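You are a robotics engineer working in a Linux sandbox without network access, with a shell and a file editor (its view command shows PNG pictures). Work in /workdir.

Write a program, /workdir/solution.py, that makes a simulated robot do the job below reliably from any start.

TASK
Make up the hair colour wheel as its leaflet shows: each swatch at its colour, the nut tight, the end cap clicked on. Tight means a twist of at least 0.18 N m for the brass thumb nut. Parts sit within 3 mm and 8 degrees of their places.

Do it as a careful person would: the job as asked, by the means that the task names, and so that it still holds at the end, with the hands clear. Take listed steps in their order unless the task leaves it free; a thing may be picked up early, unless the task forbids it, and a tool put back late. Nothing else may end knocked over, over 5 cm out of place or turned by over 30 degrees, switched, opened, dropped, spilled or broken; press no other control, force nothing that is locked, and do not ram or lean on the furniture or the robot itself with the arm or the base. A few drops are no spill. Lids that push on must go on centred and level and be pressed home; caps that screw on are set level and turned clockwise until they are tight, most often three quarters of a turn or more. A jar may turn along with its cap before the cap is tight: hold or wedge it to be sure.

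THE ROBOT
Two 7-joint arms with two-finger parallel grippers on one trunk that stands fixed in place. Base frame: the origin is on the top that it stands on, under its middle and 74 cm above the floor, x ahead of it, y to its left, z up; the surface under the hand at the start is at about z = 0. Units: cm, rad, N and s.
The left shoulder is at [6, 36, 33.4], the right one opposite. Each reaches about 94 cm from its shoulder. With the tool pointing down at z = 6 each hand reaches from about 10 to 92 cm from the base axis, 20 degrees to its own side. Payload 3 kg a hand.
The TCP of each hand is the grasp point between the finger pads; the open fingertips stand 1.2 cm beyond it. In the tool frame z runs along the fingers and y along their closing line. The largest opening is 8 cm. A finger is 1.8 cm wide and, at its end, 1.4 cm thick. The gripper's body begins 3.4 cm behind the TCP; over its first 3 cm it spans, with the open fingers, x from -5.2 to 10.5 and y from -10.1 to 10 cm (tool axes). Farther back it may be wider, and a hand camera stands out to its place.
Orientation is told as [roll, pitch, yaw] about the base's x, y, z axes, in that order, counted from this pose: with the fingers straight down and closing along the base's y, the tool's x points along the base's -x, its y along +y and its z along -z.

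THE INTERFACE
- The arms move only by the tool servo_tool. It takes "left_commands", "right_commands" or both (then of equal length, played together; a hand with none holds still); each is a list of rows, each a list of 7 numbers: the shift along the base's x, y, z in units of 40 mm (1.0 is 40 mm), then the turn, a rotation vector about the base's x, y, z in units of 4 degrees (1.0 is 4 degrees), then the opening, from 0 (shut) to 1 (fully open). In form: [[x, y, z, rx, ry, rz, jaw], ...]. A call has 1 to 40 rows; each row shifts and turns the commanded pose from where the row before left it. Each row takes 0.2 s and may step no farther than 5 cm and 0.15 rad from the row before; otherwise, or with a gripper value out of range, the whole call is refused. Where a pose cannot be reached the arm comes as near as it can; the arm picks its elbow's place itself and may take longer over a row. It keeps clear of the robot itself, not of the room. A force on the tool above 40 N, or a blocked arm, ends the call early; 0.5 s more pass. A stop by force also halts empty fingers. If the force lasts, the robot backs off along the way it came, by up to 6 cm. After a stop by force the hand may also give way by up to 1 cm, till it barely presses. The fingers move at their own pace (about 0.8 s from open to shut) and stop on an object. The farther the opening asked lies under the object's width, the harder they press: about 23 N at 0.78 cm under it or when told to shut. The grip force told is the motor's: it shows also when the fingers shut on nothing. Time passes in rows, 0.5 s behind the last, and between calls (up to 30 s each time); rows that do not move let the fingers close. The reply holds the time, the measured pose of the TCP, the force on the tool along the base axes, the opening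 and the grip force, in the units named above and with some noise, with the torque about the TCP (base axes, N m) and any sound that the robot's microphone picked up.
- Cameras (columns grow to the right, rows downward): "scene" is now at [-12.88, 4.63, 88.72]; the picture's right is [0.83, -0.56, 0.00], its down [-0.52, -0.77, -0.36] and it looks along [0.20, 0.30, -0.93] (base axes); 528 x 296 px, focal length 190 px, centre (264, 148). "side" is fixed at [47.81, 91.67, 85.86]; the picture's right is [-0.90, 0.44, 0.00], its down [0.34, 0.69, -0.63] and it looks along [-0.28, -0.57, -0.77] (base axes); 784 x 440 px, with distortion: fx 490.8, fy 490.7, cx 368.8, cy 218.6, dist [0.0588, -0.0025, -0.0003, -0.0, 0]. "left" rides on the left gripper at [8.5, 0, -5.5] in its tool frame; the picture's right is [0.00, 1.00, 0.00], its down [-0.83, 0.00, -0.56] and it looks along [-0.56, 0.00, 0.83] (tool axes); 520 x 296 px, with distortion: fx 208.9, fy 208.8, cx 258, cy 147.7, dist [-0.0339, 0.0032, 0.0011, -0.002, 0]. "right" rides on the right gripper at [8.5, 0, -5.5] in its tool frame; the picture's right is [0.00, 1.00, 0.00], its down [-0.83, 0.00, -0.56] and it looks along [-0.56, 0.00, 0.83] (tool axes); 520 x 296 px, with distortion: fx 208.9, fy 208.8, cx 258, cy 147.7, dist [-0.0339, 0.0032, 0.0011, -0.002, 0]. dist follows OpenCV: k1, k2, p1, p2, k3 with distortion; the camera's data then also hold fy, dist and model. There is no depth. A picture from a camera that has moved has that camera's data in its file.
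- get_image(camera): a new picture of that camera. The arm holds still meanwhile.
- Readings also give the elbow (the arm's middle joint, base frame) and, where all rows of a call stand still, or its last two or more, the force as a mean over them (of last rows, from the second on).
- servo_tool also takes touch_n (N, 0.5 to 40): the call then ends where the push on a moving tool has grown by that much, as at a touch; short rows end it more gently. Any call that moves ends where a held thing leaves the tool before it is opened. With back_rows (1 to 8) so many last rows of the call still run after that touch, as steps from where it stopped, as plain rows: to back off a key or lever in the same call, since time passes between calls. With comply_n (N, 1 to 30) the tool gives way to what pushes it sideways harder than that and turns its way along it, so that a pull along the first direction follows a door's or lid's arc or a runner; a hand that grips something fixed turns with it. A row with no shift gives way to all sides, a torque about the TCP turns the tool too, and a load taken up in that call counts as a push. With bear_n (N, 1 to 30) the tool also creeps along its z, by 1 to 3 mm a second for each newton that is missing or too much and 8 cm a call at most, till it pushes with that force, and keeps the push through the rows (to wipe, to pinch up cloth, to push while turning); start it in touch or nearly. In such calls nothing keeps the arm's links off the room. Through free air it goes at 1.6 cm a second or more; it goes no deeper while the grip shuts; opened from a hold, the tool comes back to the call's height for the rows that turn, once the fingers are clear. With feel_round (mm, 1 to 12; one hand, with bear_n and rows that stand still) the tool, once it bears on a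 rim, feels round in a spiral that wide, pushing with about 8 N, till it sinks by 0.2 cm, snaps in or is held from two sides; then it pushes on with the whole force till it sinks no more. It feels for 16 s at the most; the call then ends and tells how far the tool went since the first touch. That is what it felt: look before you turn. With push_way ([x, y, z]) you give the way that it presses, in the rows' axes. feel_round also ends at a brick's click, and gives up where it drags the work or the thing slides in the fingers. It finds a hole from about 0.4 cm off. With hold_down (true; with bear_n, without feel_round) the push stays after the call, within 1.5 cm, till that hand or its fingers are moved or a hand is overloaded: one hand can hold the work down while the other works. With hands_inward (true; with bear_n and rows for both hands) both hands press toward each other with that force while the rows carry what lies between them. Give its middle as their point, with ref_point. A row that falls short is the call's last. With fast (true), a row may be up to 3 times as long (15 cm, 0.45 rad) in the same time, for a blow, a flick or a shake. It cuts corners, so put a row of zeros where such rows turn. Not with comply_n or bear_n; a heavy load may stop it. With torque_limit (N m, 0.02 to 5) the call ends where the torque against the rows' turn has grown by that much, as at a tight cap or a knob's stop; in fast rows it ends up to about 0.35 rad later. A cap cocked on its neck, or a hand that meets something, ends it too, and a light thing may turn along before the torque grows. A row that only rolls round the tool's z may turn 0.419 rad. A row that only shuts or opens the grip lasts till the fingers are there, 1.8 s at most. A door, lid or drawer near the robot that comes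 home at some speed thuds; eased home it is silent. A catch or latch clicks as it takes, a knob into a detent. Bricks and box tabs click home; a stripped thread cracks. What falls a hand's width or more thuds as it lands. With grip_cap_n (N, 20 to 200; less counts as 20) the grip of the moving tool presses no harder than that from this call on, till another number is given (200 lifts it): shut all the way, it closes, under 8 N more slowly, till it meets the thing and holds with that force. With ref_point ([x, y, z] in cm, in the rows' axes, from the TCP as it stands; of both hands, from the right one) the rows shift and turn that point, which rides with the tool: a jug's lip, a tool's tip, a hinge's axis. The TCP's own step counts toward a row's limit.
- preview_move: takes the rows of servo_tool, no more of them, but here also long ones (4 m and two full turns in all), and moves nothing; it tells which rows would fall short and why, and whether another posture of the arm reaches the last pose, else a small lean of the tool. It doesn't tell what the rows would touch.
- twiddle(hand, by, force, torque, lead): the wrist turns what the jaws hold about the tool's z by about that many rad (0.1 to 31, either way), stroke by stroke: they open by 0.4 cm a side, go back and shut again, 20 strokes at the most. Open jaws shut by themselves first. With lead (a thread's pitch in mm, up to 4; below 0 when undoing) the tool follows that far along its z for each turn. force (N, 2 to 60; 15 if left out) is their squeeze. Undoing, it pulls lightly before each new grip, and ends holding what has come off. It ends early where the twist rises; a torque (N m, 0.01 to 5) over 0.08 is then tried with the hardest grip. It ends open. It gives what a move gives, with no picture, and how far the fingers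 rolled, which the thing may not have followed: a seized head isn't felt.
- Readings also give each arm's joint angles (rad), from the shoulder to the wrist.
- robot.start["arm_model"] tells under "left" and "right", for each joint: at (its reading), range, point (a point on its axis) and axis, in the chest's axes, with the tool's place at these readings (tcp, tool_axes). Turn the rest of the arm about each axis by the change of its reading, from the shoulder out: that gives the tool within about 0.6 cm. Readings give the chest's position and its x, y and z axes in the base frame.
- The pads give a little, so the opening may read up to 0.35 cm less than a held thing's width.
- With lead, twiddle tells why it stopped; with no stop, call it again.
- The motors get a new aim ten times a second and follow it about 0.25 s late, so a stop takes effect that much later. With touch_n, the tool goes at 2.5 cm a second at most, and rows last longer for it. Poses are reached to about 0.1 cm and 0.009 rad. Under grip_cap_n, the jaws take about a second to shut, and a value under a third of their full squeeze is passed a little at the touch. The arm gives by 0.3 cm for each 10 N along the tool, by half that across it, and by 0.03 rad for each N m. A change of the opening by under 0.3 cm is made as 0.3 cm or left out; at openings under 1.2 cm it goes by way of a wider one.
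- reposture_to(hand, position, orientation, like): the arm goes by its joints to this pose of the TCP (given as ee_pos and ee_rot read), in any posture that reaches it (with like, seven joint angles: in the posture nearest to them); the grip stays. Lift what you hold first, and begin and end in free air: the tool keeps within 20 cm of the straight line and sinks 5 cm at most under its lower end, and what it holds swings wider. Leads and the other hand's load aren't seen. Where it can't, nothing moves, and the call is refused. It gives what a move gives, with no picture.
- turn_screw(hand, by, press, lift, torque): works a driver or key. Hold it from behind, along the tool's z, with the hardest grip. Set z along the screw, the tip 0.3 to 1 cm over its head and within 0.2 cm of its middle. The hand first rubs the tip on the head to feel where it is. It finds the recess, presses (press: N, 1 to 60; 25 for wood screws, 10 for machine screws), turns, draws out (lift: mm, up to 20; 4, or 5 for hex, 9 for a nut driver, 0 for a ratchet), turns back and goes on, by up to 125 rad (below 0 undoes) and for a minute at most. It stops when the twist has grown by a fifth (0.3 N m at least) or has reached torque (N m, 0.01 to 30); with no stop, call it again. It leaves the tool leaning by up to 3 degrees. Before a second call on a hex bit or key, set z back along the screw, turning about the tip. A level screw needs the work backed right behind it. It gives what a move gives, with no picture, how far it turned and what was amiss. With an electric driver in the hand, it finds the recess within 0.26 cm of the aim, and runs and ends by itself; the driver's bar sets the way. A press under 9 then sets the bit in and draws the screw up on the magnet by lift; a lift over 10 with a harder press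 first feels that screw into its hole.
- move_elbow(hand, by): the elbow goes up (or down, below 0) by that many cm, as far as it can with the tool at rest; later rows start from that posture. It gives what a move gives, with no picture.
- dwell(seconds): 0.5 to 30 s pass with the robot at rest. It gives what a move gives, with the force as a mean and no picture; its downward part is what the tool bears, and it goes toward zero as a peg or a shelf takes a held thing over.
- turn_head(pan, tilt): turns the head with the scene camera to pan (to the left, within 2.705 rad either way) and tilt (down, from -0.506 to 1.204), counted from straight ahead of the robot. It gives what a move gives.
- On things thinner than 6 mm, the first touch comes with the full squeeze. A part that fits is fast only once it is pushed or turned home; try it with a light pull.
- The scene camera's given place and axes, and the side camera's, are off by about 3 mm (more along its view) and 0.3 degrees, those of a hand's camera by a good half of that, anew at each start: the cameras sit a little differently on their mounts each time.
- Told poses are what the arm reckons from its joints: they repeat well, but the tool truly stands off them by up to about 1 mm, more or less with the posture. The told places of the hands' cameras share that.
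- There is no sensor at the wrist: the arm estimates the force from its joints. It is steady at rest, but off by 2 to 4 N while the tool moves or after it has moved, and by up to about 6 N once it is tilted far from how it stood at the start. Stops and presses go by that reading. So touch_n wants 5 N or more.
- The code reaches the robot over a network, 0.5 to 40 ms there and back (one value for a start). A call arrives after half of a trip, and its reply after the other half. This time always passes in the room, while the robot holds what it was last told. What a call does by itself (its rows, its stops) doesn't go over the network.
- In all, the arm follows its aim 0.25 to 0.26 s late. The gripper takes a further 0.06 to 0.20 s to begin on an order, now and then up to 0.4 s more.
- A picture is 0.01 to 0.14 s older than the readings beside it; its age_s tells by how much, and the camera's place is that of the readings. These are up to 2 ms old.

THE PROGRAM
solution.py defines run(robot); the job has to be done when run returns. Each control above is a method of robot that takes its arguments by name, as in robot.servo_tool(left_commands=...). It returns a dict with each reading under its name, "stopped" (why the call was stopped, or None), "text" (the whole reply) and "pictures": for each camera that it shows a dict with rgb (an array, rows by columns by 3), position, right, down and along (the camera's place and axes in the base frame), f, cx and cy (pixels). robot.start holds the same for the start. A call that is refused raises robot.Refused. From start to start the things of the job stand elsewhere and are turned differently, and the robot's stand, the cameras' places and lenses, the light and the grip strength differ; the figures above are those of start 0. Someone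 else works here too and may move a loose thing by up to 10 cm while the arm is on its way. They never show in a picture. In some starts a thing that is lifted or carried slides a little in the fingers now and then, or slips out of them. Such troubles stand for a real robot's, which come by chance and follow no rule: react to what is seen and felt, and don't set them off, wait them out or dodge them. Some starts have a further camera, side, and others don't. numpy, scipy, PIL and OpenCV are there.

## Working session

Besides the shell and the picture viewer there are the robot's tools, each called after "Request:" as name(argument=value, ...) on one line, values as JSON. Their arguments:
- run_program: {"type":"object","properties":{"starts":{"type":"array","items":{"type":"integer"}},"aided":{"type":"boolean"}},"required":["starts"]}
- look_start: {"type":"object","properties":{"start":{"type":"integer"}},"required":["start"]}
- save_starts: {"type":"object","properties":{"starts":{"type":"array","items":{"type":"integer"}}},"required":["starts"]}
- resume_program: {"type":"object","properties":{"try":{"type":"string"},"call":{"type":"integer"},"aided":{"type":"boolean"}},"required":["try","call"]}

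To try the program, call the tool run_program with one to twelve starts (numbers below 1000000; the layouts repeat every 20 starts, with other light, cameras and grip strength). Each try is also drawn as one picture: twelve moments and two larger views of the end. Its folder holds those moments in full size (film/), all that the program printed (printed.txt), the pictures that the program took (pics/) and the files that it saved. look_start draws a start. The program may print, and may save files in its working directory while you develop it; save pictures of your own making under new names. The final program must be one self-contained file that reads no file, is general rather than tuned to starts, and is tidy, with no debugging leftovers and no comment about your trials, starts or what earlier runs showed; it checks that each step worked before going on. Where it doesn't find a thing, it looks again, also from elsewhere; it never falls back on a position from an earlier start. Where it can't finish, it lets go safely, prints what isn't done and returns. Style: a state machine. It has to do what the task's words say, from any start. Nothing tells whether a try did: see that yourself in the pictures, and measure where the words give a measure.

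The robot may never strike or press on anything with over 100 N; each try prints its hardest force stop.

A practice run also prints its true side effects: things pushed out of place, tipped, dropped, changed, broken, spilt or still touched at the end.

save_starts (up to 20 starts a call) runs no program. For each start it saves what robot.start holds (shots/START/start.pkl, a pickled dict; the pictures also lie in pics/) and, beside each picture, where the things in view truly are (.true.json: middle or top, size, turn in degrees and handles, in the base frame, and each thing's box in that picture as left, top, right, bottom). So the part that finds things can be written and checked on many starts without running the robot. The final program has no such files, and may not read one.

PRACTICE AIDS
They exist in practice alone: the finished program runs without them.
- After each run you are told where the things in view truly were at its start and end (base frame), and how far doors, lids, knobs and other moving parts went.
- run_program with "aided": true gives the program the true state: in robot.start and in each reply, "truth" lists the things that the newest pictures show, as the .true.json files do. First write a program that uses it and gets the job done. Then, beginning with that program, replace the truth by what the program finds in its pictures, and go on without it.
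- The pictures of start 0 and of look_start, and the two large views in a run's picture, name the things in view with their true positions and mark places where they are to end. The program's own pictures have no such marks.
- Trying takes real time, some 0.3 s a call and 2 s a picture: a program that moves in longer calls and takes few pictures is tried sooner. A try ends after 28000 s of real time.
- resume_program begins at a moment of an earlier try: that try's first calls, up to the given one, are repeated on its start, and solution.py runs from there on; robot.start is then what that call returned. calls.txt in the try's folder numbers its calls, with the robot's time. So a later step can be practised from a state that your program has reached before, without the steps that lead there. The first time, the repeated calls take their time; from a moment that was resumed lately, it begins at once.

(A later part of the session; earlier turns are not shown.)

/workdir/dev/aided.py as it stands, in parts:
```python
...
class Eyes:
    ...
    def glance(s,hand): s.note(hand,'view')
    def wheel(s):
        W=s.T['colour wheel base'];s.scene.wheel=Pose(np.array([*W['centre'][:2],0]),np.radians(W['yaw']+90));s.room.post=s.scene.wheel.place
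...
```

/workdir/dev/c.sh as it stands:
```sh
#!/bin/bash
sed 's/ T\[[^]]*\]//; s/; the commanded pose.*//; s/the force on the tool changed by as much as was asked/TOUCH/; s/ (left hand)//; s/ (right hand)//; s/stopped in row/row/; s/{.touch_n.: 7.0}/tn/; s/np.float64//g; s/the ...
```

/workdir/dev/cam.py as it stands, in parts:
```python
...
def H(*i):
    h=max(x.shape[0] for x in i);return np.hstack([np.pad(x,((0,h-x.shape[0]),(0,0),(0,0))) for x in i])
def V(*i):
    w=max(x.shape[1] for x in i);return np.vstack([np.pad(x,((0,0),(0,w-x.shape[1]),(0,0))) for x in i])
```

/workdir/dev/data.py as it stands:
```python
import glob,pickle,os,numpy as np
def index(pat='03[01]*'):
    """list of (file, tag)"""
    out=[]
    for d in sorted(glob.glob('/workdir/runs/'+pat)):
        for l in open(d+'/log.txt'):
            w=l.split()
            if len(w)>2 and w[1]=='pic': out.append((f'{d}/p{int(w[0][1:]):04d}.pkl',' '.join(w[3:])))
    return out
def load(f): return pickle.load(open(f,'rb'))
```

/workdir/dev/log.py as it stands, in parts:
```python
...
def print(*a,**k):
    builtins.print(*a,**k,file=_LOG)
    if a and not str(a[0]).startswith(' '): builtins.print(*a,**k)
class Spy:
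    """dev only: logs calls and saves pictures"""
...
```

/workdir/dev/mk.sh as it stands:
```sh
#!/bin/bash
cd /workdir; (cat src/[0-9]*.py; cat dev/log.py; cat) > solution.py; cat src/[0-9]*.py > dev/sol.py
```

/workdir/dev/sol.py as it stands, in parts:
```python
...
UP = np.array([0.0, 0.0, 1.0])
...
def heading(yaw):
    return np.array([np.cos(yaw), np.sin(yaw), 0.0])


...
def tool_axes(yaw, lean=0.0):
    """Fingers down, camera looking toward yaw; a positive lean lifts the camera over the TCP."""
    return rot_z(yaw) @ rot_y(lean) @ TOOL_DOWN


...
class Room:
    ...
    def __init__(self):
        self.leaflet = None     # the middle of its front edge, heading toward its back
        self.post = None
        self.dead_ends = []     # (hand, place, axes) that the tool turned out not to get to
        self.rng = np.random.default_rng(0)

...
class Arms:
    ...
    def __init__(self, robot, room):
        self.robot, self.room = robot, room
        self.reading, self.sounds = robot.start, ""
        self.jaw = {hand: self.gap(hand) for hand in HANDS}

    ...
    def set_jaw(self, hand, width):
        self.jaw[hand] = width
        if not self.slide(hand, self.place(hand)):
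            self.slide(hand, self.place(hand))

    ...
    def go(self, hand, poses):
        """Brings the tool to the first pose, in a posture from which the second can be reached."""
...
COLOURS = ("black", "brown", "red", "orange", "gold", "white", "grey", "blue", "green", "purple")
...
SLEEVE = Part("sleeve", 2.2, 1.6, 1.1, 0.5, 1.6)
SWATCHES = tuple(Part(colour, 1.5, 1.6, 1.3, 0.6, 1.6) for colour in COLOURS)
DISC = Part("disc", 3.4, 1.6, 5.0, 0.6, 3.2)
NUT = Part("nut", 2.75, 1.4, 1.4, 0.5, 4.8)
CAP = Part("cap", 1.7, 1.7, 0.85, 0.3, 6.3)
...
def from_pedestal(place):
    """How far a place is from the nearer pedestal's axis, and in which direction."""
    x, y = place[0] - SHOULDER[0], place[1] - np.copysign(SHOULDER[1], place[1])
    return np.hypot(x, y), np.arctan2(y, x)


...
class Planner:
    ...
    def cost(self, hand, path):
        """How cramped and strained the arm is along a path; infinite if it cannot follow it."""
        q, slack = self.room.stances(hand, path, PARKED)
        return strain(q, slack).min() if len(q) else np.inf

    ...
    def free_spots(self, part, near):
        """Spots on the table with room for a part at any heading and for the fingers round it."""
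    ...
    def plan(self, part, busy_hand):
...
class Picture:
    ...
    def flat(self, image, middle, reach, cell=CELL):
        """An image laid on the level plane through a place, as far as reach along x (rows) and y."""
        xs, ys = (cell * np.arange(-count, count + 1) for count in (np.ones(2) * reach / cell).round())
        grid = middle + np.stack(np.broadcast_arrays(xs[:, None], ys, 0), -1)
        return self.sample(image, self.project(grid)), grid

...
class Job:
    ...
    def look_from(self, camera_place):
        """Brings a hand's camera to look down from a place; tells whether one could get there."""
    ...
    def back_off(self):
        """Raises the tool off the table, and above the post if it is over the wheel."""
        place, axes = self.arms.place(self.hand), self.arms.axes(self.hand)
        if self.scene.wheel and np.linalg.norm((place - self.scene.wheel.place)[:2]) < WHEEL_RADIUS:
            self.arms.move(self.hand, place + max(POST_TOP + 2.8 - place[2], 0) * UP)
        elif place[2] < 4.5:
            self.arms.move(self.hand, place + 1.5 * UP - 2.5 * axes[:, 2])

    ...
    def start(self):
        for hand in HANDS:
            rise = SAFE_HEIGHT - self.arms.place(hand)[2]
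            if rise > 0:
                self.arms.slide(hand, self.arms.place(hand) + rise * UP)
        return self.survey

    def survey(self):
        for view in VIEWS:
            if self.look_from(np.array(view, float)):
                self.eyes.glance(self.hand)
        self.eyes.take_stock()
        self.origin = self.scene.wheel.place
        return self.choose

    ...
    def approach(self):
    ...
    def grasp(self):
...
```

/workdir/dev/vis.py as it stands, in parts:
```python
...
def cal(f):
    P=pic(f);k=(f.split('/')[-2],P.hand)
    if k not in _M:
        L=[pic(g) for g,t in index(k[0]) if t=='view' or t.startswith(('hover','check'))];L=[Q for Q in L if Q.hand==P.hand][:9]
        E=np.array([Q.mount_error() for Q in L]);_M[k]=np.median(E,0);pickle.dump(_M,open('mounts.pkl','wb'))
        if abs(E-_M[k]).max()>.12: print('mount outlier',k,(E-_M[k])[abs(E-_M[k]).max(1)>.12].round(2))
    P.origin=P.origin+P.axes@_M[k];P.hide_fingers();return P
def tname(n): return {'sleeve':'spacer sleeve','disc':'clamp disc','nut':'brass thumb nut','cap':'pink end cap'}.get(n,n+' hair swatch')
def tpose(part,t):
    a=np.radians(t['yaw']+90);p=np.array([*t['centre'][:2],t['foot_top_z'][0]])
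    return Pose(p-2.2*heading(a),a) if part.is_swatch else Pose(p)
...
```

View /workdir/dev/a.png

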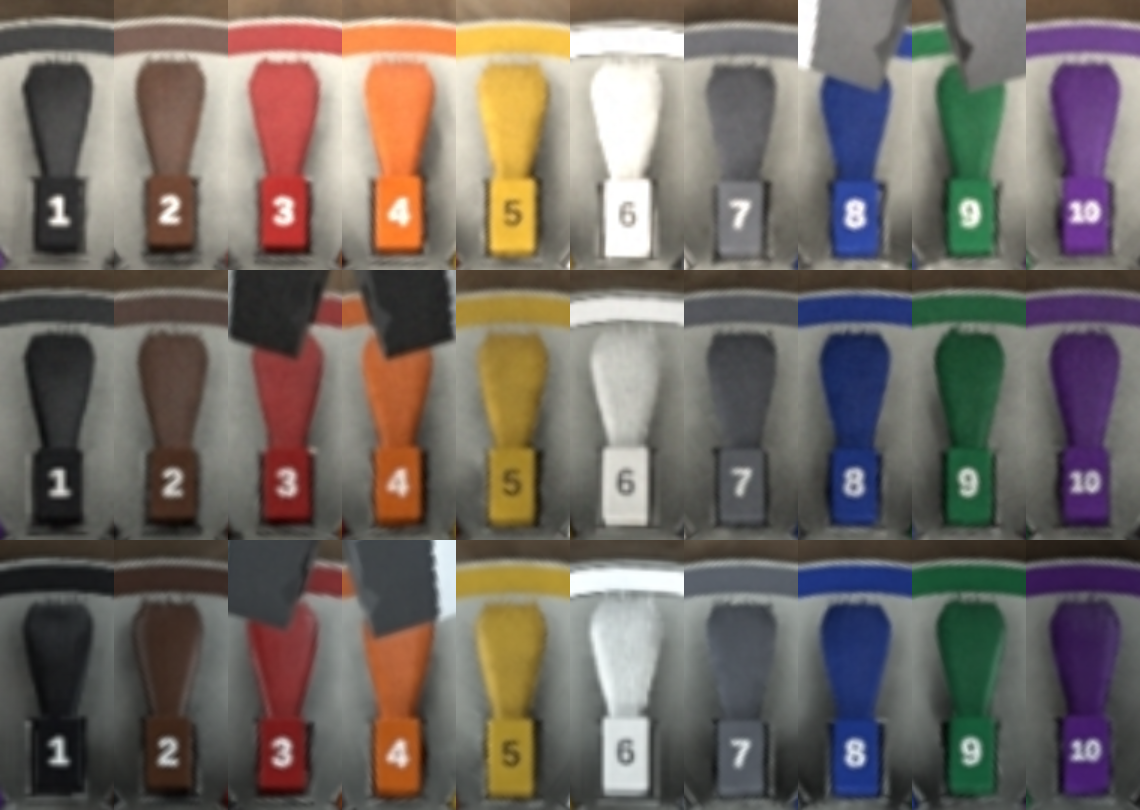

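Request:
run_program(starts=[101,103,105,100], aided=true)

```text
start 101: the program ran to its end; ended at 876 s after 441 calls; force stops 0; side effects: none; picture: runs/032_start101/film.png
truly, at the start (base frame, cm): colour wheel base middle [34.9, 37.2, 3.6], turned -88.0 degrees; black hair swatch middle [7.1, 23.0, 0.8], turned -8.0 degrees; brown hair swatch middle [41.9, 56.0, 0.8], turned -31.0 degrees; red hair swatch middle [40.4, 13.7, 0.8], turned 97.0 degrees; orange hair swatch middle [16.2, 44.7, 0.8], turned 138.0 degrees; gold hair swatch middle [10.0, 1.7, 0.8], turned 36.0 degrees; white hair swatch middle [5.2, 64.3, 0.8], turned 13.0 degrees; grey hair swatch middle [20.3, 17.4, 0.8], turned -73.0 degrees; blue hair swatch middle [34.1, 60.5, 0.8], turned -125.0 degrees; green hair swatch middle [19.6, 71.9, 0.8], turned 55.0 degrees; purple hair swatch middle [29.6, 15.7, 0.8], turned 156.0 degrees; spacer sleeve middle [10.4, 66.5, 0.8], turned 152.0 degrees; clamp disc middle [43.4, -7.4, 0.8], turned 146.0 degrees; brass thumb nut middle [19.5, 6.9, 0.7], turned -150.0 degrees; pink end cap middle [40.0, 81.0, 0.9], turned 63.0 degrees; wheel leaflet middle [59.4, 35.5, 13.3], turned -90.0 degrees
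truly, at the end (base frame, cm): colour wheel base middle [35.1, 37.2, 3.6], turned -88.0 degrees; black hair swatch middle [42.8, 37.3, 2.4], turned -88.0 degrees; brown hair swatch middle [41.5, 32.9, 2.4], turned -124.0 degrees; red hair swatch middle [37.7, 29.9, 2.4], turned -160.0 degrees; orange hair swatch middle [33.0, 29.8, 2.4], turned 164.0 degrees; gold hair swatch middle [29.0, 32.4, 2.4], turned 128.0 degrees; white hair swatch middle [27.3, 36.9, 2.4], turned 92.0 degrees; grey hair swatch middle [28.7, 41.5, 2.4], turned 55.0 degrees; blue hair swatch middle [32.5, 44.4, 2.4], turned 20.0 degrees; green hair swatch middle [37.3, 44.5, 2.4], turned -16.0 degrees; purple hair swatch middle [41.2, 41.8, 2.4], turned -52.0 degrees; spacer sleeve middle [35.1, 37.1, 2.4], turned -170.0 degrees; clamp disc middle [35.1, 37.2, 4.0], turned -58.0 degrees; brass thumb nut middle [35.1, 37.2, 5.5], turned 17.0 degrees; pink end cap middle [35.1, 37.2, 7.1], turned -117.0 degrees
!! catch sleeve 1.08
!! insert orange 0.25 0.79 0.79
orange: it has slid in the fingers
!! insert grey 0.25 0.8 0.82
grey: it has slid in the fingers
!! nut 43.4
Done: the wheel is made up.
!! real 446 sim 876.1

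start 103: the program ran to its end; ended at 725 s after 390 calls; force stops 0; side effects: none; picture: runs/032_start103/film.png
truly, at the start (base frame, cm): colour wheel base middle [27.4, -4.9, 3.6], turned -93.0 degrees; black hair swatch middle [14.5, -21.8, 0.8], turned -92.0 degrees; brown hair swatch middle [33.9, 15.9, 0.8], turned -170.0 degrees; red hair swatch middle [29.7, -31.3, 0.8], turned -75.0 degrees; orange hair swatch middle [8.1, 8.5, 0.8], turned -58.0 degrees; gold hair swatch middle [22.3, -39.1, 0.8], turned 123.0 degrees; white hair swatch middle [22.1, 26.2, 0.8], turned -70.0 degrees; grey hair swatch middle [26.1, -24.3, 0.8], turned -101.0 degrees; blue hair swatch middle [22.7, 13.3, 0.8], turned -95.0 degrees; green hair swatch middle [43.8, 17.5, 0.8], turned -43.0 degrees; purple hair swatch middle [35.6, -25.1, 0.8], turned -105.0 degrees; spacer sleeve middle [46.2, 9.3, 0.8], turned 65.0 degrees; clamp disc middle [36.7, -49.3, 0.8], turned 26.0 degrees; brass thumb nut middle [17.2, -47.6, 0.7], turned -154.0 degrees; pink end cap middle [31.2, 31.7, 0.9], turned -102.0 degrees; wheel leaflet middle [54.5, -16.7, 13.3], turned -94.0 degrees
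truly, at the end (base frame, cm): colour wheel base middle [27.3, -4.7, 3.6], turned -93.0 degrees; black hair swatch middle [35.0, -5.1, 2.4], turned -93.0 degrees; brown hair swatch middle [33.3, -9.5, 2.4], turned -129.0 degrees; red hair swatch middle [29.3, -12.1, 2.4], turned -165.0 degrees; orange hair swatch middle [24.6, -11.9, 2.4], turned 159.0 degrees; gold hair swatch middle [20.8, -8.9, 2.4], turned 123.0 degrees; white hair swatch middle [19.6, -4.2, 2.4], turned 87.0 degrees; grey hair swatch middle [21.3, 0.2, 2.4], turned 51.0 degrees; blue hair swatch middle [25.3, 2.7, 2.4], turned 15.0 degrees; green hair swatch middle [30.0, 2.5, 2.4], turned -21.0 degrees; purple hair swatch middle [33.7, -0.5, 2.4], turned -57.0 degrees; spacer sleeve middle [27.3, -4.7, 2.4], turned 65.0 degrees; clamp disc middle [27.3, -4.8, 4.0], turned 46.0 degrees; brass thumb nut middle [27.3, -4.7, 5.5], turned -12.0 degrees; pink end cap middle [27.3, -4.7, 7.1], turned 117.0 degrees
!! missee 81 brown 0.36 [36.2 20.9  0. ] 0.54 1 18
brown: it has moved
brown: it has moved
nut: it has moved
!! nut 39.7
Done: the wheel is made up.
!! real 380 sim 724.7

start 105: the program ran to its end; ended at 260 s after 149 calls; force stops 0; side effects: none; picture: runs/032_start105/film.png
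truly, at the start (base frame, cm): colour wheel base middle [28.5, 34.0, 3.6], turned -94.0 degrees; black hair swatch middle [19.6, 8.0, 0.8], turned -97.0 degrees; brown hair swatch middle [34.2, 54.8, 0.8], turned -167.0 degrees; red hair swatch middle [44.3, 14.6, 0.8], turned 68.0 degrees; orange hair swatch middle [21.0, 53.2, 0.8], turned -87.0 degrees; gold hair swatch middle [30.1, 7.3, 0.8], turned 111.0 degrees; white hair swatch middle [15.8, 69.5, 0.8], turned -34.0 degrees; grey hair swatch middle [17.3, 16.3, 0.8], turned 106.0 degrees; blue hair swatch middle [27.3, 62.2, 0.8], turned -166.0 degrees; green hair swatch middle [39.0, 63.2, 0.8], turned -98.0 degrees; purple hair swatch middle [29.6, 15.1, 0.8], turned -83.0 degrees; spacer sleeve middle [4.2, 48.1, 0.8], turned 48.0 degrees; clamp disc middle [43.3, -9.7, 0.8], turned -154.0 degrees; brass thumb nut middle [25.3, -6.7, 0.7], turned -41.0 degrees; pink end cap middle [38.6, 76.5, 0.9], turned 29.0 degrees; wheel leaflet middle [58.3, 41.1, 13.3], turned -91.0 degrees
truly, at the end (base frame, cm): colour wheel base middle [28.6, 34.0, 3.6], turned -94.0 degrees; black hair swatch middle [19.6, 8.0, 0.8], turned -97.0 degrees; brown hair swatch middle [34.2, 54.8, 0.8], turned -167.0 degrees; red hair swatch middle [44.3, 14.6, 0.8], turned 68.0 degrees; orange hair swatch middle [21.0, 53.2, 0.8], turned -87.0 degrees; gold hair swatch middle [30.1, 7.3, 0.8], turned 111.0 degrees; white hair swatch middle [15.8, 69.5, 0.8], turned -34.0 degrees; grey hair swatch middle [17.3, 16.3, 0.8], turned 106.0 degrees; blue hair swatch middle [27.3, 62.2, 0.8], turned -166.0 degrees; green hair swatch middle [39.0, 63.2, 0.8], turned -98.0 degrees; purple hair swatch middle [29.6, 15.1, 0.8],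 turned -83.0 degrees; spacer sleeve middle [31.3, 34.9, 2.4], turned 91.0 degrees; clamp disc middle [43.3, -9.7, 0.8], turned -154.0 degrees; brass thumb nut middle [25.3, -6.7, 0.7], turned -41.0 degrees; pink end cap middle [38.6, 76.5, 0.9], turned 29.0 degrees
sleeve: it is not where it was
sleeve: the left arm was stopped on its way: stopped (left hand): the held thing left the tool; the commanded pose is now the measured one
!! tipped sleeve [30.7, 35.8, 2.4] 180 [1.6, 3.2]
!! missee 45 gold 0.5 [28.  7.  0.] 4.32 169 42
!! missee 49 gold 0.55 [28.  7.  0.] 4.27 170 42
!! missee 67 sleeve 0.53 [14.7 67.6  0. ] 35.55 0 41
sleeve: it is not where it was
sleeve: the fingers met something on their way down
sleeve: the fingers met something on their way down
sleeve: the fingers met something on their way down
sleeve: the fingers met something on their way down
!! missee 136 sleeve 0.59 [30.1 35.8  1.6] 0.76 0 15
sleeve: the fingers met something on their way down
!! missee 144 sleeve 0.59 [30.1 35.7  1.6] 0.71 0 16
sleeve: the fingers met something on their way down
Not done: sleeve, black, brown, red, orange, gold, white, grey, blue, green, purple, disc, nut, cap
!! real 135 sim 260.3

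start 100: the program ran to its end; ended at 774 s after 382 calls; force stops 0; side effects: none; picture: runs/032_start100/film.png
truly, at the start (base frame, cm): colour wheel base middle [26.5, 29.9, 3.6], turned -94.0 degrees; black hair swatch middle [9.6, 11.5, 0.8], turned -90.0 degrees; brown hair swatch middle [34.2, 48.6, 0.8], turned -131.0 degrees; red hair swatch middle [28.9, 2.8, 0.8], turned -122.0 degrees; orange hair swatch middle [9.4, 50.6, 0.8], turned -151.0 degrees; gold hair swatch middle [16.1, -1.1, 0.8], turned -58.0 degrees; white hair swatch middle [3.9, 60.6, 0.8], turned 54.0 degrees; grey hair swatch middle [19.2, 10.3, 0.8], turned -112.0 degrees; blue hair swatch middle [19.4, 53.3, 0.8], turned 58.0 degrees; green hair swatch middle [33.8, 62.0, 0.8], turned 167.0 degrees; purple hair swatch middle [47.7, 10.9, 0.8], turned 147.0 degrees; spacer sleeve middle [21.9, 46.9, 0.8], turned -6.0 degrees; clamp disc middle [19.0, -11.5, 0.8], turned 94.0 degrees; brass thumb nut middle [9.6, 6.5, 0.7], turned -59.0 degrees; pink end cap middle [26.8, 63.6, 0.9], turned 42.0 degrees; wheel leaflet middle [52.7, 39.0, 13.3], turned -90.0 degrees
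truly, at the end (base frame, cm): colour wheel base middle [28.8, 27.8, 3.6], turned -94.0 degrees; black hair swatch middle [36.4, 27.2, 2.4], turned -94.0 degrees; brown hair swatch middle [34.7, 22.8, 2.4], turned -131.0 degrees; red hair swatch middle [30.6, 20.3, 2.4], turned -167.0 degrees; orange hair swatch middle [25.8, 20.7, 2.4], turned 157.0 degrees; gold hair swatch middle [22.3, 23.8, 2.4], turned 121.0 degrees; white hair swatch middle [21.1, 28.5, 2.4], turned 86.0 degrees; grey hair swatch middle [22.9, 32.8, 2.4], turned 49.0 degrees; blue hair swatch middle [26.9, 35.3, 2.4], turned 14.0 degrees; green hair swatch middle [31.7, 34.9, 2.4], turned -22.0 degrees; purple hair swatch middle [35.3, 31.8, 2.4], turned -58.0 degrees; spacer sleeve middle [28.7, 27.8, 2.4], turned 154.0 degrees; clamp disc middle [28.8, 27.8, 4.0], turned -107.0 degrees; brass thumb nut middle [28.8, 27.8, 5.5], turned -106.0 degrees; pink end cap middle [28.8, 27.8, 7.1], turned -79.0 degrees; thumb handle middle [16.2, -88.9, 0.8], turned 0.0 degrees
!! nut 39.7
Done: the wheel is made up.
!! real 408 sim 774.0
```

```bash
cd /workdir/runs; grep -v "SEEN\|preview" 032_start105/log.txt | sed -n '22,62p' | ../dev/c.sh "" 190; echo ....; grep -v preview 032_start105/log.txt | tail -22 | ../dev/c.sh "" 190; echo; grep -h "insert\|TRUE wheel orange\|TRUE hover orange\|SEEN orange" 032_start101/log.txt | tr '\n' ';'; grep -h SITS 032*/log.txt | grep "sleeve\|disc"
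```

```text
  #22 t49.1 repos l  p[4.84,50.44,4.74] r[-0.004,0.894,1.393] F[-1.8,1.4,2.8] g3.39 dq 0.03 
     PLAN Plan(grasp=Grasp(hand='left', turn=(1.3962634015954636), lean=(0.8901179185171081), skew=0.0, deep=True, drags=False), spin=0.0, stage=Pose(place=array([32.        , 66.90607103,  
  #23 pic left hover sleeve
     TRUE hover sleeve [-1.8, 53.3, 0.8] 51.0 0 [0.0, 1.6]
sleeve: it is not where it was
  #24 t51.4 repos l  p[16.02,55.34,23.13] r[-0.002,0.487,1.571] F[0.5,0.9,1.2] g3.39 dq 0.03 
  #25 t52.5 servo l  p[16.02,55.35,23.14] r[-0.003,0.489,1.569] F[0.5,0.8,1.1] g8.01 
  #26 pic left view
     TRUE view [-3.3, 54.6, 0.8] 45.0 0 [0.0, 1.6]
  #27 t57.1 servo l  p[16.02,55.35,23.14] r[-0.003,0.489,1.569] F[0.5,0.8,1.2] g3.37 
  #28 t59.8 repos l  p[-0.14,72.39,15.92] r[0.41,0.302,0.517] F[0.2,-0.2,1.6] g3.37 dq 0.01 
  #29 t62.3 repos l  p[-3.2,54.46,7.69] r[0.0,-0.002,-1.047] F[1.4,-0.7,1.2] g3.37 dq 0.05 
     PLAN Plan(grasp=Grasp(hand='left', turn=(5.235987755982989), lean=0.0, skew=0.0, deep=False, drags=False), spin=(-4.537856055185257), stage=None)
  #30 pic left hover sleeve
     TRUE hover sleeve [-3.3, 54.6, 0.8] 45.0 0 [0.0, 1.6]
  #32 t64.9 servo l tn p[-3.33,54.62,3.24] r[-0.002,-0.002,-1.045] F[0.2,-0.1,0.6] g3.37 
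  #33 t66.8 servo l tn p[-3.32,54.68,1.73] r[0.005,0.004,-1.054] F[0.2,-1.6,1.3] g3.37 
  #34 t68.0 servo l  p[-3.33,54.68,1.73] r[0.005,0.003,-1.053] F[0.2,-1.5,1.3] g1.98 
  #35 t69.2 servo l  p[-3.27,54.54,7.72] r[-0.002,-0.004,-1.045] F[0.8,-0.3,1.0] g1.94 
  #36 reposture_to REFUSED it found no way there; nothing moved {'position': [21.93, 58.58, 15.78], 'orientation': [-0.06, 0.32, 2.98], 'like': [-0.06, -0.11, -1.27, 2.7, -2.64, -0.44, -1.94
  #37 t71.1 repos l  p[8.36,60.66,11.74] r[0.063,0.152,-2.166] F[1.6,-0.9,1.2] g1.94 dq 0.15 
  #38 t73.0 repos l  p[21.95,58.59,15.83] r[-0.056,0.323,2.981] F[1.3,-0.5,1.0] g1.94 dq 0.06 
  #39 t75.9 repos l  p[28.58,33.87,9.73] r[0.004,0.0,0.698] F[0.2,-0.9,3.0] g0.0 dq 0.06 stopped: the held thing left the tool
sleeve: the left arm was stopped on its way: stopped: the held thing left the tool
  #40 t76.8 servo l  p[28.58,33.88,9.72] r[0.004,0.0,0.698] F[0.2,-1.0,3.0] g3.19 
  #41 t77.6 servo l  p[28.55,33.85,10.03] r[0.002,0.0,0.698] F[1.0,-0.4,1.0] g3.19 
  #42 t80.2 repos l  p[52.21,35.41,30.87] r[0.136,0.785,-2.696] F[3.2,-0.8,0.1] g3.19 dq 0.06 
  #43 t82.5 repos l  p[28.49,28.91,23.17] r[0.002,0.489,-1.571] F[2.4,-1.9,0.2] g3.19 dq 0.06 
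  #44 t83.7 servo l  p[28.5,28.91,23.16] r[0.0,0.489,-1.573] F[2.4,-1.8,0.1] g7.96 
  #45 pic left view
     TRUE view [30.7, 35.8, 2.4] 111.0 180 [1.6, 3.2]
!! tipped sleeve [30.7, 35.8, 2.4] 180 [1.6, 3.2]
!! missee 45 gold 0.5 [28.  7.  0.] 4.32 169 42
  #46 t88.5 repos l  p[15.98,59.44,23.18] r[0.0,0.487,1.567] F[-0.3,-0.7,0.2] g7.96 dq 0.00 
  #47 pic left view
     TRUE view [30.7, 35.8, 2.4] 111.0 180 [1.6, 3.2]
  #48 t93.4 repos l  p[28.68,28.97,23.15] r[-0.002,0.489,-1.575] F[0.9,0.9,1.2] g7.96 dq 0.06 
  #49 pic left view
     TRUE view [30.7, 35.8, 2.4] 111.0 180 [1.6, 3.2]
!! missee 49 gold 0.55 [28.  7.  0.] 4.27 170 42
  #50 t95.7 repos l  p[13.97,9.06,23.14] r[0.004,0.49,-1.569] F[2.4,-0.2,0.0] g7.96 dq 0.01 
....
     TRUE hover sleeve [30.8, 35.7, 2.4] 111.0 180 [1.6, 3.2]
     SEEN sleeve 0.59 [30.05 35.83  1.6 ] 0
!! missee 136 sleeve 0.59 [30.1 35.8  1.6] 0.76 0 15
  #138 t242.9 servo l tn p[30.01,35.77,4.9] r[0.002,-0.002,0.702] F[-1.0,1.0,1.1] g2.86 
  #139 t244.3 servo l tn p[30.01,35.79,4.43] r[0.0,-0.002,0.702] F[-0.2,0.9,2.2] g2.86 row 4: TOUCH
sleeve: the fingers met something on their way down
  #140 t245.4 servo l  p[29.98,35.82,9.99] r[-0.002,0.002,0.696] F[-0.6,-1.0,1.3] g2.86 
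  #141 t249.3 servo l  p[29.99,35.82,9.96] r[0.002,0.002,0.695] F[-0.8,-0.9,1.3] g2.86 
  #142 t250.6 repos l  p[29.42,35.52,12.65] r[-0.065,0.162,1.375] F[0.2,-1.0,1.1] g2.86 dq 0.21 
  #143 t251.7 repos l  p[30.07,35.83,9.35] r[0.004,0.0,1.395] F[-0.7,0.7,1.4] g2.86 dq 0.04 
     PLAN Plan(grasp=Grasp(hand='left', turn=(1.3962634015954636), lean=0.0, skew=0.0, deep=False, drags=False), spin=(-0.6981317007977318), stage=None)
  #144 pic left hover sleeve
     TRUE hover sleeve [30.8, 35.7, 2.4] 111.0 180 [1.6, 3.2]
     SEEN sleeve 0.59 [30.09 35.73  1.6 ] 0
!! missee 144 sleeve 0.59 [30.1 35.7  1.6] 0.71 0 16
  #146 t254.2 servo l tn p[30.05,35.79,4.92] r[-0.005,0.0,1.394] F[1.0,0.5,1.3] g2.86 
  #147 t255.7 servo l tn p[30.1,35.78,4.45] r[-0.005,0.0,1.394] F[0.8,0.2,1.9] g2.86 row 4: TOUCH
sleeve: the fingers met something on their way down
  #148 t258.0 repos l  p[32.07,62.53,14.44] r[-0.264,0.339,-2.089] F[1.5,-1.3,0.1] g2.86 dq 0.01 
  #149 t260.3 repos l  p[4.7,80.73,42.48] r[-0.004,0.005,0.801] F[1.0,0.4,-0.1] g2.86 dq 0.02 
Not done: sleeve, black, brown, red, orange, gold, white, grey, blue, green, purple, disc, nut, cap
!! real 135 sim 260.3

     insert black 0.0 0.45 0.09;     insert brown 0.0 0.36 0.12;     insert red 0.0 0.35 0.04;     TRUE hover orange [16.2, 44.7, 0.8] 138.0 1 [0.0, 1.6];     SEEN orange 0.48 [17.56 46.34  0.  ] 229;     TRUE wheel orange [33.0, 29.7, 8.6] 164.0 5 [7.5, 9.7];     insert orange 0.0 0.52 0.53;!! insert orange 0.25 0.79 0.79;     TRUE hover orange [37.0, 11.3, 0.8] 150.0 1 [0.0, 1.6];     SEEN orange 0.48 [38.1  13.09  0.  ] 241;     TRUE wheel orange [33.1, 29.7, 8.8] 165.0 1 [8.0, 9.6];     insert orange 0.0 0.36 0.09;     insert gold 0.0 0.39 0.08;     insert white 0.0 0.49 0.07;     insert grey 0.0 0.53 0.6;!! insert grey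 0.25 0.8 0.82;     insert grey 0.0 0.4 0.17;     insert blue 0.0 0.37 0.02;     insert green 0.0 0.36 0.12;     insert purple 0.0 0.38 0.14;     SITS sleeve [-0.04  0.05  0.  ] 0.0 0.22 [0. 0.] [0.08]
     SITS disc [0.01 0.   0.  ] 0.0 0.48 [0. 0.] [0.05]
     SITS sleeve [ 0.01 -0.09  0.  ] 0.0 0.3 [0. 0.] [0.06]
     SITS disc [0.04 0.01 0.  ] 0.0 0.43 [0. 0.] [0.06]
     SITS sleeve [-0.01  0.09  0.  ] 0.0 0.23 [0. 0.] [0.1]
     SITS disc [ 0.02 -0.04  0.  ] 0.0 0.46 [0. 0.] [0.05]
```

```bash
cd /workdir; grep -H -B1 "left the tool" runs/03*/log.txt | grep "#" | sed 's/runs.//; s/log.txt//' | dev/c.sh "" 130; cat > dev/drop.py <<'E'
def run(robot):
    global JOB
    JOB=J=Job.__new__(Job);JOB.part=None;JOB.__init__(Spy(robot));rng=np.random.default_rng(int(abs(robot.start['truth'][0]['centre'][0])*100))
    J.start();J.survey();A=J.arms;W=J.scene.wheel.place;out=[]
    order=[SLEEVE,NUT,CAP,*rng.permutation(10).tolist()[:9],DISC]
    for k,p in enumerate(order):
        p=J.part=SWATCHES[p] if isinstance(p,int) else p
        for rep in range(1 if p.is_swatch or p==DISC else 2):
          try:
            if p not in J.scene.loose or from_pedestal(J.scene.loose[p].place)[0]<18: break
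            pl=J.planner.plan(p,J.hand)
            if pl.grasp.drags: break
            J.plan=pl;J.approach();J.grasp()
            onw=(k%3==2 and p.is_swatch) or rep==1
            spot=W+rng.uniform(3,10)*heading(rng.uniform(0,7)) if onw else J.planner.free_spots(p,W)[rng.integers(40)]
            z=rng.uniform(7,16)
            for _ in range(12):
                ax=Rotation.from_rotvec(rng.normal(0,.15,3)).as_matrix()@tool_axes(rng.uniform(0,7),pl.grasp.lean);path=[(spot+z*UP,ax)]*2
                if J.planner.cost(J.hand,path)<5: break
            A.go(J.hand,path);A.set_jaw(J.hand,8);J.offset=None
            for h in (30,19):
                J.look_from((np.clip(spot[0],16,38),spot[1],h),[J.hand]);J.eyes.glance(J.hand)
                t=J.eyes.now.get(tname(p.name))
                if not t: break
                spot=np.array(t['centre'])
            if t: out.append(f"{p.name}{'W' if onw else ''} z{z:.0f} tilt{t['tilt']} {t['foot_top_z']}");print('     DROP',p.name,t)
            else: out.append(p.name+' gone')
            J.eyes.fresh=[]
            if t: J.scene.loose[p]=tpose(p,t)
            if not t or t['tilt']>10 and t['tilt']<170 or p==CAP and t['tilt']>10: break
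          except Setback as e:
            print('     ',e);J.offset=None;A.set_jaw(J.hand,4);J.back_off();break
    print('; '.join(out))
E
cat dev/watch.py dev/drop.py | dev/mk.sh
```

```text
030_start2/-  #118 t187.5 servo l  p[30.32,35.53,3.54] r[0.005,-0.174,1.812] F[0.1,-0.5,0.8] g2.14 
030_start2/:  #119 t188.2 servo l  p[30.24,35.51,5.97] r[0.004,-0.174,1.812] F[0.5,-0.4,0.0] g2.04 row 2: the held thing left the 
030_start4/-  #141 t214.8 servo l  p[37.07,29.36,3.66] r[0.005,0.525,-0.592] F[-0.5,-0.4,3.2] g2.15 
030_start4/:  #142 t215.6 servo l  p[37.14,29.28,6.08] r[0.005,0.525,-0.592] F[0.2,-0.1,0.4] g2.04 row 2: the held thing left the 
030_start4/-  #360 t535.7 servo l  p[37.0,36.76,3.62] r[0.001,0.524,0.672] F[1.6,0.7,4.2] g2.15 
030_start4/:  #361 t536.4 servo l  p[36.99,36.77,6.06] r[0.004,0.52,0.663] F[0.9,-1.1,0.8] g2.04 row 2: the held thing left the to
031_start1/-  #110 t166.3 servo l  p[40.49,37.29,9.41] r[0.0,0.003,0.04] F[0.2,-1.1,0.1] g1.44 
031_start1/:  #111 t167.7 repos l  p[42.49,42.15,10.88] r[-0.047,-0.028,0.26] F[-0.2,0.7,0.9] g0.0 dq 0.81 stopped: the held thing
031_start5/-  #47 t73.0 servo l  p[22.87,69.86,7.7] r[-0.002,-0.002,-2.098] F[-2.4,1.3,-1.5] g1.96 
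031_start5/:  #48 t74.9 repos l  p[38.73,67.99,20.89] r[0.157,0.351,-2.01] F[-0.8,0.5,-1.0] g0.0 dq 0.97 heard: thud | stopped: th
031_start7/-  #261 t377.7 servo l  p[36.95,0.32,7.84] r[0.002,0.175,2.67] F[-0.8,-1.4,-1.8] g1.42 
031_start7/:  #262 t380.0 repos l  p[39.77,6.92,13.59] r[-0.002,0.007,-2.152] F[-1.6,-0.1,-1.0] g0.0 dq 0.73 heard: thud | stopped
032_start105/-  #38 t73.0 repos l  p[21.95,58.59,15.83] r[-0.056,0.323,2.981] F[1.3,-0.5,1.0] g1.94 dq 0.06 
032_start105/:  #39 t75.9 repos l  p[28.58,33.87,9.73] r[0.004,0.0,0.698] F[0.2,-0.9,3.0] g0.0 dq 0.06 stopped: the held thing lef
```

Request:
run_program(starts=[106,109,112,118], aided=true)

```text
start 106: the program ran to its end; ended at 286 s after 173 calls; force stops 0; side effects: none; picture: runs/033_start106/film.png
truly, at the start (base frame, cm): colour wheel base middle [23.3, 18.2, 3.6], turned -89.0 degrees; black hair swatch middle [21.8, -0.1, 0.8], turned -112.0 degrees; brown hair swatch middle [33.1, 38.0, 0.8], turned -18.0 degrees; red hair swatch middle [45.3, -8.7, 0.8], turned -114.0 degrees; orange hair swatch middle [17.5, 38.4, 0.8], turned 6.0 degrees; gold hair swatch middle [27.8, -16.4, 0.8], turned 27.0 degrees; white hair swatch middle [22.6, 50.5, 0.8], turned -107.0 degrees; grey hair swatch middle [13.1, -1.2, 0.8], turned 125.0 degrees; blue hair swatch middle [23.2, 39.4, 0.8], turned -155.0 degrees; green hair swatch middle [36.1, 49.4, 0.8], turned 113.0 degrees; purple hair swatch middle [33.5, 0.5, 0.8], turned -113.0 degrees; spacer sleeve middle [14.2, 45.9, 0.8], turned -32.0 degrees; clamp disc middle [47.0, -20.5, 0.8], turned -24.0 degrees; brass thumb nut middle [8.0, -21.2, 0.7], turned 138.0 degrees; pink end cap middle [44.0, 51.0, 0.9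], turned 164.0 degrees; wheel leaflet middle [52.2, 17.5, 13.3], turned -85.0 degrees
truly, at the end (base frame, cm): colour wheel base middle [23.3, 18.2, 3.6], turned -89.0 degrees; black hair swatch middle [29.9, -11.3, 0.8], turned -130.0 degrees; brown hair swatch middle [33.1, 37.7, 0.8], turned -18.0 degrees; red hair swatch middle [45.3, -8.7, 0.8], turned -114.0 degrees; orange hair swatch middle [17.5, 38.4, 0.8], turned 6.0 degrees; gold hair swatch middle [27.4, -16.0, 0.8], turned 28.0 degrees; white hair swatch middle [15.4, 12.0, 2.4], turned 177.0 degrees; grey hair swatch middle [13.5, -0.8, 0.8], turned 124.0 degrees; blue hair swatch middle [23.2, 39.4, 0.8], turned -155.0 degrees; green hair swatch middle [32.3, 16.4, 2.4], turned 157.0 degrees; purple hair swatch middle [27.1, 1.0, 0.8], turned -107.0 degrees; spacer sleeve middle [14.2, 45.9, 0.8], turned -32.0 degrees; clamp disc middle [46.9, -20.5, 0.8], turned -24.0 degrees; brass thumb nut middle [8.0, -21.2, 0.7], turned 138.0 degrees; pink end cap middle [24.7, 26.0, 2.5], turned -123.0 degrees; scrap tin middle [32.0, -49.5, 1.2], turned -90.0 degrees
cap z7 tilt0 [0.0, 1.7]; capW z11 tilt0 [1.6, 3.3]; black z12 tilt1 [0.0, 1.6]; whiteW z12 tilt1 [1.6, 3.2]; greenW z11 tilt1 [1.6, 3.2]

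start 109: the program ran to its end; ended at 272 s after 181 calls; force stops 0; side effects: none; picture: runs/033_start109/film.png
truly, at the start (base frame, cm): colour wheel base middle [31.0, -14.5, 3.6], turned -90.0 degrees; black hair swatch middle [25.1, -34.9, 0.8], turned -76.0 degrees; brown hair swatch middle [41.4, 7.3, 0.8], turned 116.0 degrees; red hair swatch middle [36.5, -41.4, 0.8], turned -104.0 degrees; orange hair swatch middle [5.6, -11.0, 0.8], turned -19.0 degrees; gold hair swatch middle [18.9, -42.9, 0.8], turned -47.0 degrees; white hair swatch middle [18.3, 12.2, 0.8], turned -170.0 degrees; grey hair swatch middle [10.2, -21.5, 0.8], turned 70.0 degrees; blue hair swatch middle [25.5, 6.4, 0.8], turned -49.0 degrees; green hair swatch middle [42.9, 14.7, 0.8], turned -115.0 degrees; purple hair swatch middle [42.0, -32.4, 0.8], turned 13.0 degrees; spacer sleeve middle [18.3, 28.0, 0.8], turned 98.0 degrees; clamp disc middle [45.2, -56.4, 0.8], turned -44.0 degrees; pink end cap middle [26.3, 13.3, 0.9], turned 180.0 degrees; wheel leaflet middle [59.3, -5.5, 13.3], turned -91.0 degrees; scrap tin middle [32.0, -79.5, 1.2], turned -90.0 degrees
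truly, at the end (base frame, cm): colour wheel base middle [31.0, -14.5, 3.6], turned -90.0 degrees; black hair swatch middle [25.1, -34.9, 0.8], turned -76.0 degrees; brown hair swatch middle [27.8, -8.6, 2.5], turned -99.0 degrees; red hair swatch middle [26.0, -19.1, 2.8], turned 166.0 degrees; orange hair swatch middle [5.6, -11.0, 0.8], turned -19.0 degrees; gold hair swatch middle [18.9, -42.9, 0.8], turned -47.0 degrees; white hair swatch middle [34.7, -39.9, 0.8], turned 150.0 degrees; grey hair swatch middle [10.2, -21.5, 0.8], turned 70.0 degrees; blue hair swatch middle [39.9, 29.3, 0.8], turned 35.0 degrees; green hair swatch middle [31.1, -54.2, 0.5], turned -6.0 degrees; purple hair swatch middle [42.0, -32.4, 0.8], turned 13.0 degrees; spacer sleeve middle [18.3, 28.0, 0.8], turned 98.0 degrees; clamp disc middle [38.0, 6.5, 0.8], turned 71.0 degrees; brass thumb nut middle [25.7, -12.4, 3.0], turned 67.0 degrees; pink end cap middle [40.0, -22.1, 2.4], turned 23.0 degrees; wheel leaflet middle [59.3, -5.5, 13.3], turned -91.0 degrees
!! missee 20 black 0.24 [ 12.5 -22.3   0. ] 16.81 145 47
!! tipped nut [37.8, 24.7, 0.7] 180 [0.0, 1.4]
!! tipped nut [25.7, -12.4, 3.0] 180 [2.3, 3.7]
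!! tipped cap [40.0, -22.1, 2.4] 88 [1.3, 3.6]
!! tipped green [31.1, -54.2, 0.5] 164 [-1.2, 2.2]
!! tipped brown [27.8, -8.6, 2.5] 166 [0.9, 4.2]
nut z9 tilt180 [0.0, 1.4]; nutW z9 tilt180 [2.3, 3.7]; cap z14 tilt0 [0.0, 1.7]; capW z9 tilt88 [1.3, 3.6]; green z13 tilt164 [-1.2, 2.2]; blue z15 tilt1 [0.0, 1.6]; redW z8 tilt8 [1.5, 4.1]; white z10 tilt1 [0.0, 1.6]; brownW z11 tilt166 [0.9, 4.2]; disc z11 tilt0 [0.0, 1.6]

start 112: the program ran to its end; ended at 405 s after 250 calls; force stops 0; side effects: none; picture: runs/033_start112/film.png
truly, at the start (base frame, cm): colour wheel base middle [31.0, 25.5, 3.6], turned -90.0 degrees; black hair swatch middle [23.1, 9.0, 0.8], turned 98.0 degrees; brown hair swatch middle [29.0, 54.3, 0.8], turned -82.0 degrees; red hair swatch middle [30.9, -1.0, 0.8], turned -115.0 degrees; orange hair swatch middle [30.2, 43.5, 0.8], turned -103.0 degrees; gold hair swatch middle [16.1, -5.3, 0.8], turned -5.0 degrees; white hair swatch middle [22.2, 60.8, 0.8], turned 134.0 degrees; grey hair swatch middle [11.6, 10.3, 0.8], turned 162.0 degrees; blue hair swatch middle [14.3, 46.2, 0.8], turned -134.0 degrees; green hair swatch middle [40.2, 56.4, 0.8], turned -10.0 degrees; purple hair swatch middle [36.5, 9.0, 0.8], turned 82.0 degrees; spacer sleeve middle [39.8, 47.9, 0.8], turned -85.0 degrees; clamp disc middle [42.3, -12.1, 0.8], turned -173.0 degrees; brass thumb nut middle [24.9, -12.3, 0.7], turned -45.0 degrees; pink end cap middle [45.6, 67.8, 0.9], turned 8.0 degrees; wheel leaflet middle [58.2, 23.3, 13.3], turned -91.0 degrees
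truly, at the end (base frame, cm): colour wheel base middle [31.0, 25.5, 3.6], turned -90.0 degrees; black hair swatch middle [49.4, 68.6, 0.8], turned -86.0 degrees; brown hair swatch middle [20.9, 51.5, 0.8], turned -77.0 degrees; red hair swatch middle [25.2, 17.4, 2.4], turned -165.0 degrees; orange hair swatch middle [33.7, 60.7, 0.8], turned 117.0 degrees; gold hair swatch middle [26.7, -3.4, 0.8], turned 9.0 degrees; white hair swatch middle [42.7, 58.2, 0.5], turned 35.0 degrees; grey hair swatch middle [36.8, 21.5, 3.0], turned -125.0 degrees; blue hair swatch middle [14.3, 46.2, 0.8], turned -134.0 degrees; green hair swatch middle [24.0, 6.7, 1.0], turned 85.0 degrees; purple hair swatch middle [36.5, 9.0, 0.8], turned 82.0 degrees; spacer sleeve middle [28.5, 25.5, 2.4], turned 85.0 degrees; clamp disc middle [42.4, -12.1, 0.8], turned -173.0 degrees; brass thumb nut middle [36.3, 32.4, 2.3], turned -32.0 degrees; pink end cap middle [34.6, 50.8, 0.8], turned -113.0 degrees; scrap tin middle [32.0, -39.5, 1.2], turned -90.0 degrees
!! missee 25 green 0.53 [40.6 58.5  0. ] 4.32 178 14
!! tipped nut [47.1, -30.8, 0.7] 180 [0.0, 1.4]
!! tipped nut [36.3, 32.4, 2.3] 180 [1.6, 3.0]
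!! tipped cap [34.6, 50.8, 0.8] 88 [-0.3, 2.0]
!! tipped green [24.0, 6.7, 1.0] 90 [-0.5, 2.6]
!! tipped grey [36.8, 21.5, 3.0] 87 [1.6, 4.3]
!! missee 173 brown 0.55 [23.3 51.6  0. ] 4.56 174 18
!! tipped white [42.7, 58.2, 0.5] 164 [-1.2, 2.2]
sleeve z9 tilt0 [0.0, 1.6]; sleeveW z9 tilt0 [1.6, 3.2]; nut z15 tilt180 [0.0, 1.4]; nutW z7 tilt180 [1.6, 3.0]; cap z14 tilt88 [-0.3, 2.0]; black z10 tilt1 [0.0, 1.6]; green z7 tilt90 [-0.5, 2.6]; greyW z9 tilt87 [1.6, 4.3]; orange z7 tilt1 [0.0, 1.6]; redW z11 tilt1 [1.6, 3.2]; white z15 tilt164 [-1.2, 2.2]; gold z14 tilt1 [0.0, 1.6]

start 118: the program ran to its end; ended at 269 s after 177 calls; force stops 0; side effects: none; picture: runs/033_start118/film.png
truly, at the start (base frame, cm): colour wheel base middle [30.7, -3.7, 3.6], turned -88.0 degrees; black hair swatch middle [11.8, -17.4, 0.8], turned -11.0 degrees; brown hair swatch middle [37.6, 17.3, 0.8], turned -104.0 degrees; red hair swatch middle [19.3, -29.4, 0.8], turned 116.0 degrees; orange hair swatch middle [28.0, 17.3, 0.8], turned -89.0 degrees; gold hair swatch middle [20.2, -39.1, 0.8], turned -52.0 degrees; white hair swatch middle [4.0, 20.6, 0.8], turned -93.0 degrees; grey hair swatch middle [22.2, -21.0, 0.8], turned -85.0 degrees; blue hair swatch middle [16.5, 21.2, 0.8], turned 122.0 degrees; green hair swatch middle [40.7, 25.2, 0.8], turned -87.0 degrees; purple hair swatch middle [33.8, -21.2, 0.8], turned 81.0 degrees; spacer sleeve middle [13.4, 11.9, 0.8], turned 149.0 degrees; clamp disc middle [36.4, -42.7, 0.8], turned 29.0 degrees; brass thumb nut middle [25.8, -47.0, 0.7], turned -88.0 degrees; pink end cap middle [18.2, 28.3, 0.9], turned -138.0 degrees; wheel leaflet middle [58.3, -0.1, 13.3], turned -85.0 degrees
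truly, at the end (base frame, cm): colour wheel base middle [30.7, -3.7, 3.6], turned -88.0 degrees; black hair swatch middle [11.8, -17.4, 0.8], turned -11.0 degrees; brown hair swatch middle [49.6, 29.3, 0.8], turned 132.0 degrees; red hair swatch middle [19.3, -29.4, 0.8], turned 116.0 degrees; orange hair swatch middle [20.9, 0.3, 2.4], turned -50.0 degrees; gold hair swatch middle [20.2, -39.1, 0.8], turned -52.0 degrees; white hair swatch middle [4.0, 20.6, 0.8], turned -93.0 degrees; grey hair swatch middle [47.0, 39.3, 0.8], turned -36.0 degrees; blue hair swatch middle [16.5, 21.2, 0.8], turned 122.0 degrees; green hair swatch middle [39.6, 27.3, 0.8], turned 56.0 degrees; purple hair swatch middle [31.6, -5.5, 2.9], turned -106.0 degrees; spacer sleeve middle [31.5, 26.5, 0.8], turned 61.0 degrees; clamp disc middle [43.8, -29.9, 0.8], turned -47.0 degrees; brass thumb nut middle [37.6, -4.8, 2.8], turned 27.0 degrees; pink end cap middle [18.2, 28.3, 0.9], turned -138.0 degrees; wheel leaflet middle [58.3, -0.1, 13.3], turned -85.0 degrees
!! tipped nut [41.2, -31.8, 0.7] 180 [0.0, 1.4]
!! tipped nut [37.6, -4.8, 2.8] 159 [1.4, 4.1]
!! tipped purple [31.6, -5.5, 2.9] 89 [1.6, 4.3]
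sleeve z9 tilt0 [0.0, 1.6]; nut z10 tilt180 [0.0, 1.4]; nutW z12 tilt159 [1.4, 4.1]; green z15 tilt1 [0.0, 1.6]; grey z15 tilt1 [0.0, 1.6]; brown z9 tilt1 [0.0, 1.6]; orangeW z11 tilt1 [1.6, 3.2]; purpleW z13 tilt89 [1.6, 4.3]; disc z10 tilt0 [0.0, 1.6]
```

```bash
cd /workdir/dev; grep -h DROP ../runs/033*/log.txt | sed -n '8p;10p' | cut -c1-400; cat > dv.py <<'E'
from vis import *
from cam import H,V
import glob,sys
O=[]
for d in sorted(glob.glob('/workdir/runs/033*')):
    last=[]
    for l in open(d+'/log.txt'):
        w=l.split()
        if len(w)>2 and w[1]=='pic': last.append(f'{d}/p{int(w[0][1:]):04d}.pkl')
        if w and w[0]=='DROP':
            P=cal(last[-1]);T=P.T[tname(w[1])]
            if T['tilt']<5 and T['foot_top_z'][0]<1: continue
            c=np.array(T['centre']);h=5 if w[1] in COLOURS else 3.2
            im=P.flat(P.data['rgb'],c,h,h/105)[0][::-1,::-1,::-1].copy();cv2.putText(im,f"{d[-3:]} {last[-1][-7:-4]} t{T['tilt']} y{T['yaw']:.0f}",(2,12),0,.42,(0,255,0));O.append(im)
O+=[O[0]*0]*(-len(O)%7)
cv2.imwrite('a.png',V(*[H(*O[i:i+7]) for i in range(0,len(O),7)]))
E
python3 dv.py
```

```text
     DROP cap {'name': 'pink end cap', 'centre': [35.4, 22.2, 0.9], 'size': [1.7, 1.7, 1.7], 'yaw': 169.0, 'tilt': 0, 'foot_top_z': [0.0, 1.7]}
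     DROP green {'name': 'green hair swatch', 'centre': [31.1, -54.2, 0.5], 'size': [2.5, 6.8, 1.6], 'yaw': -6.0, 'tilt': 164, 'foot_top_z': [-1.2, 2.2]}
```

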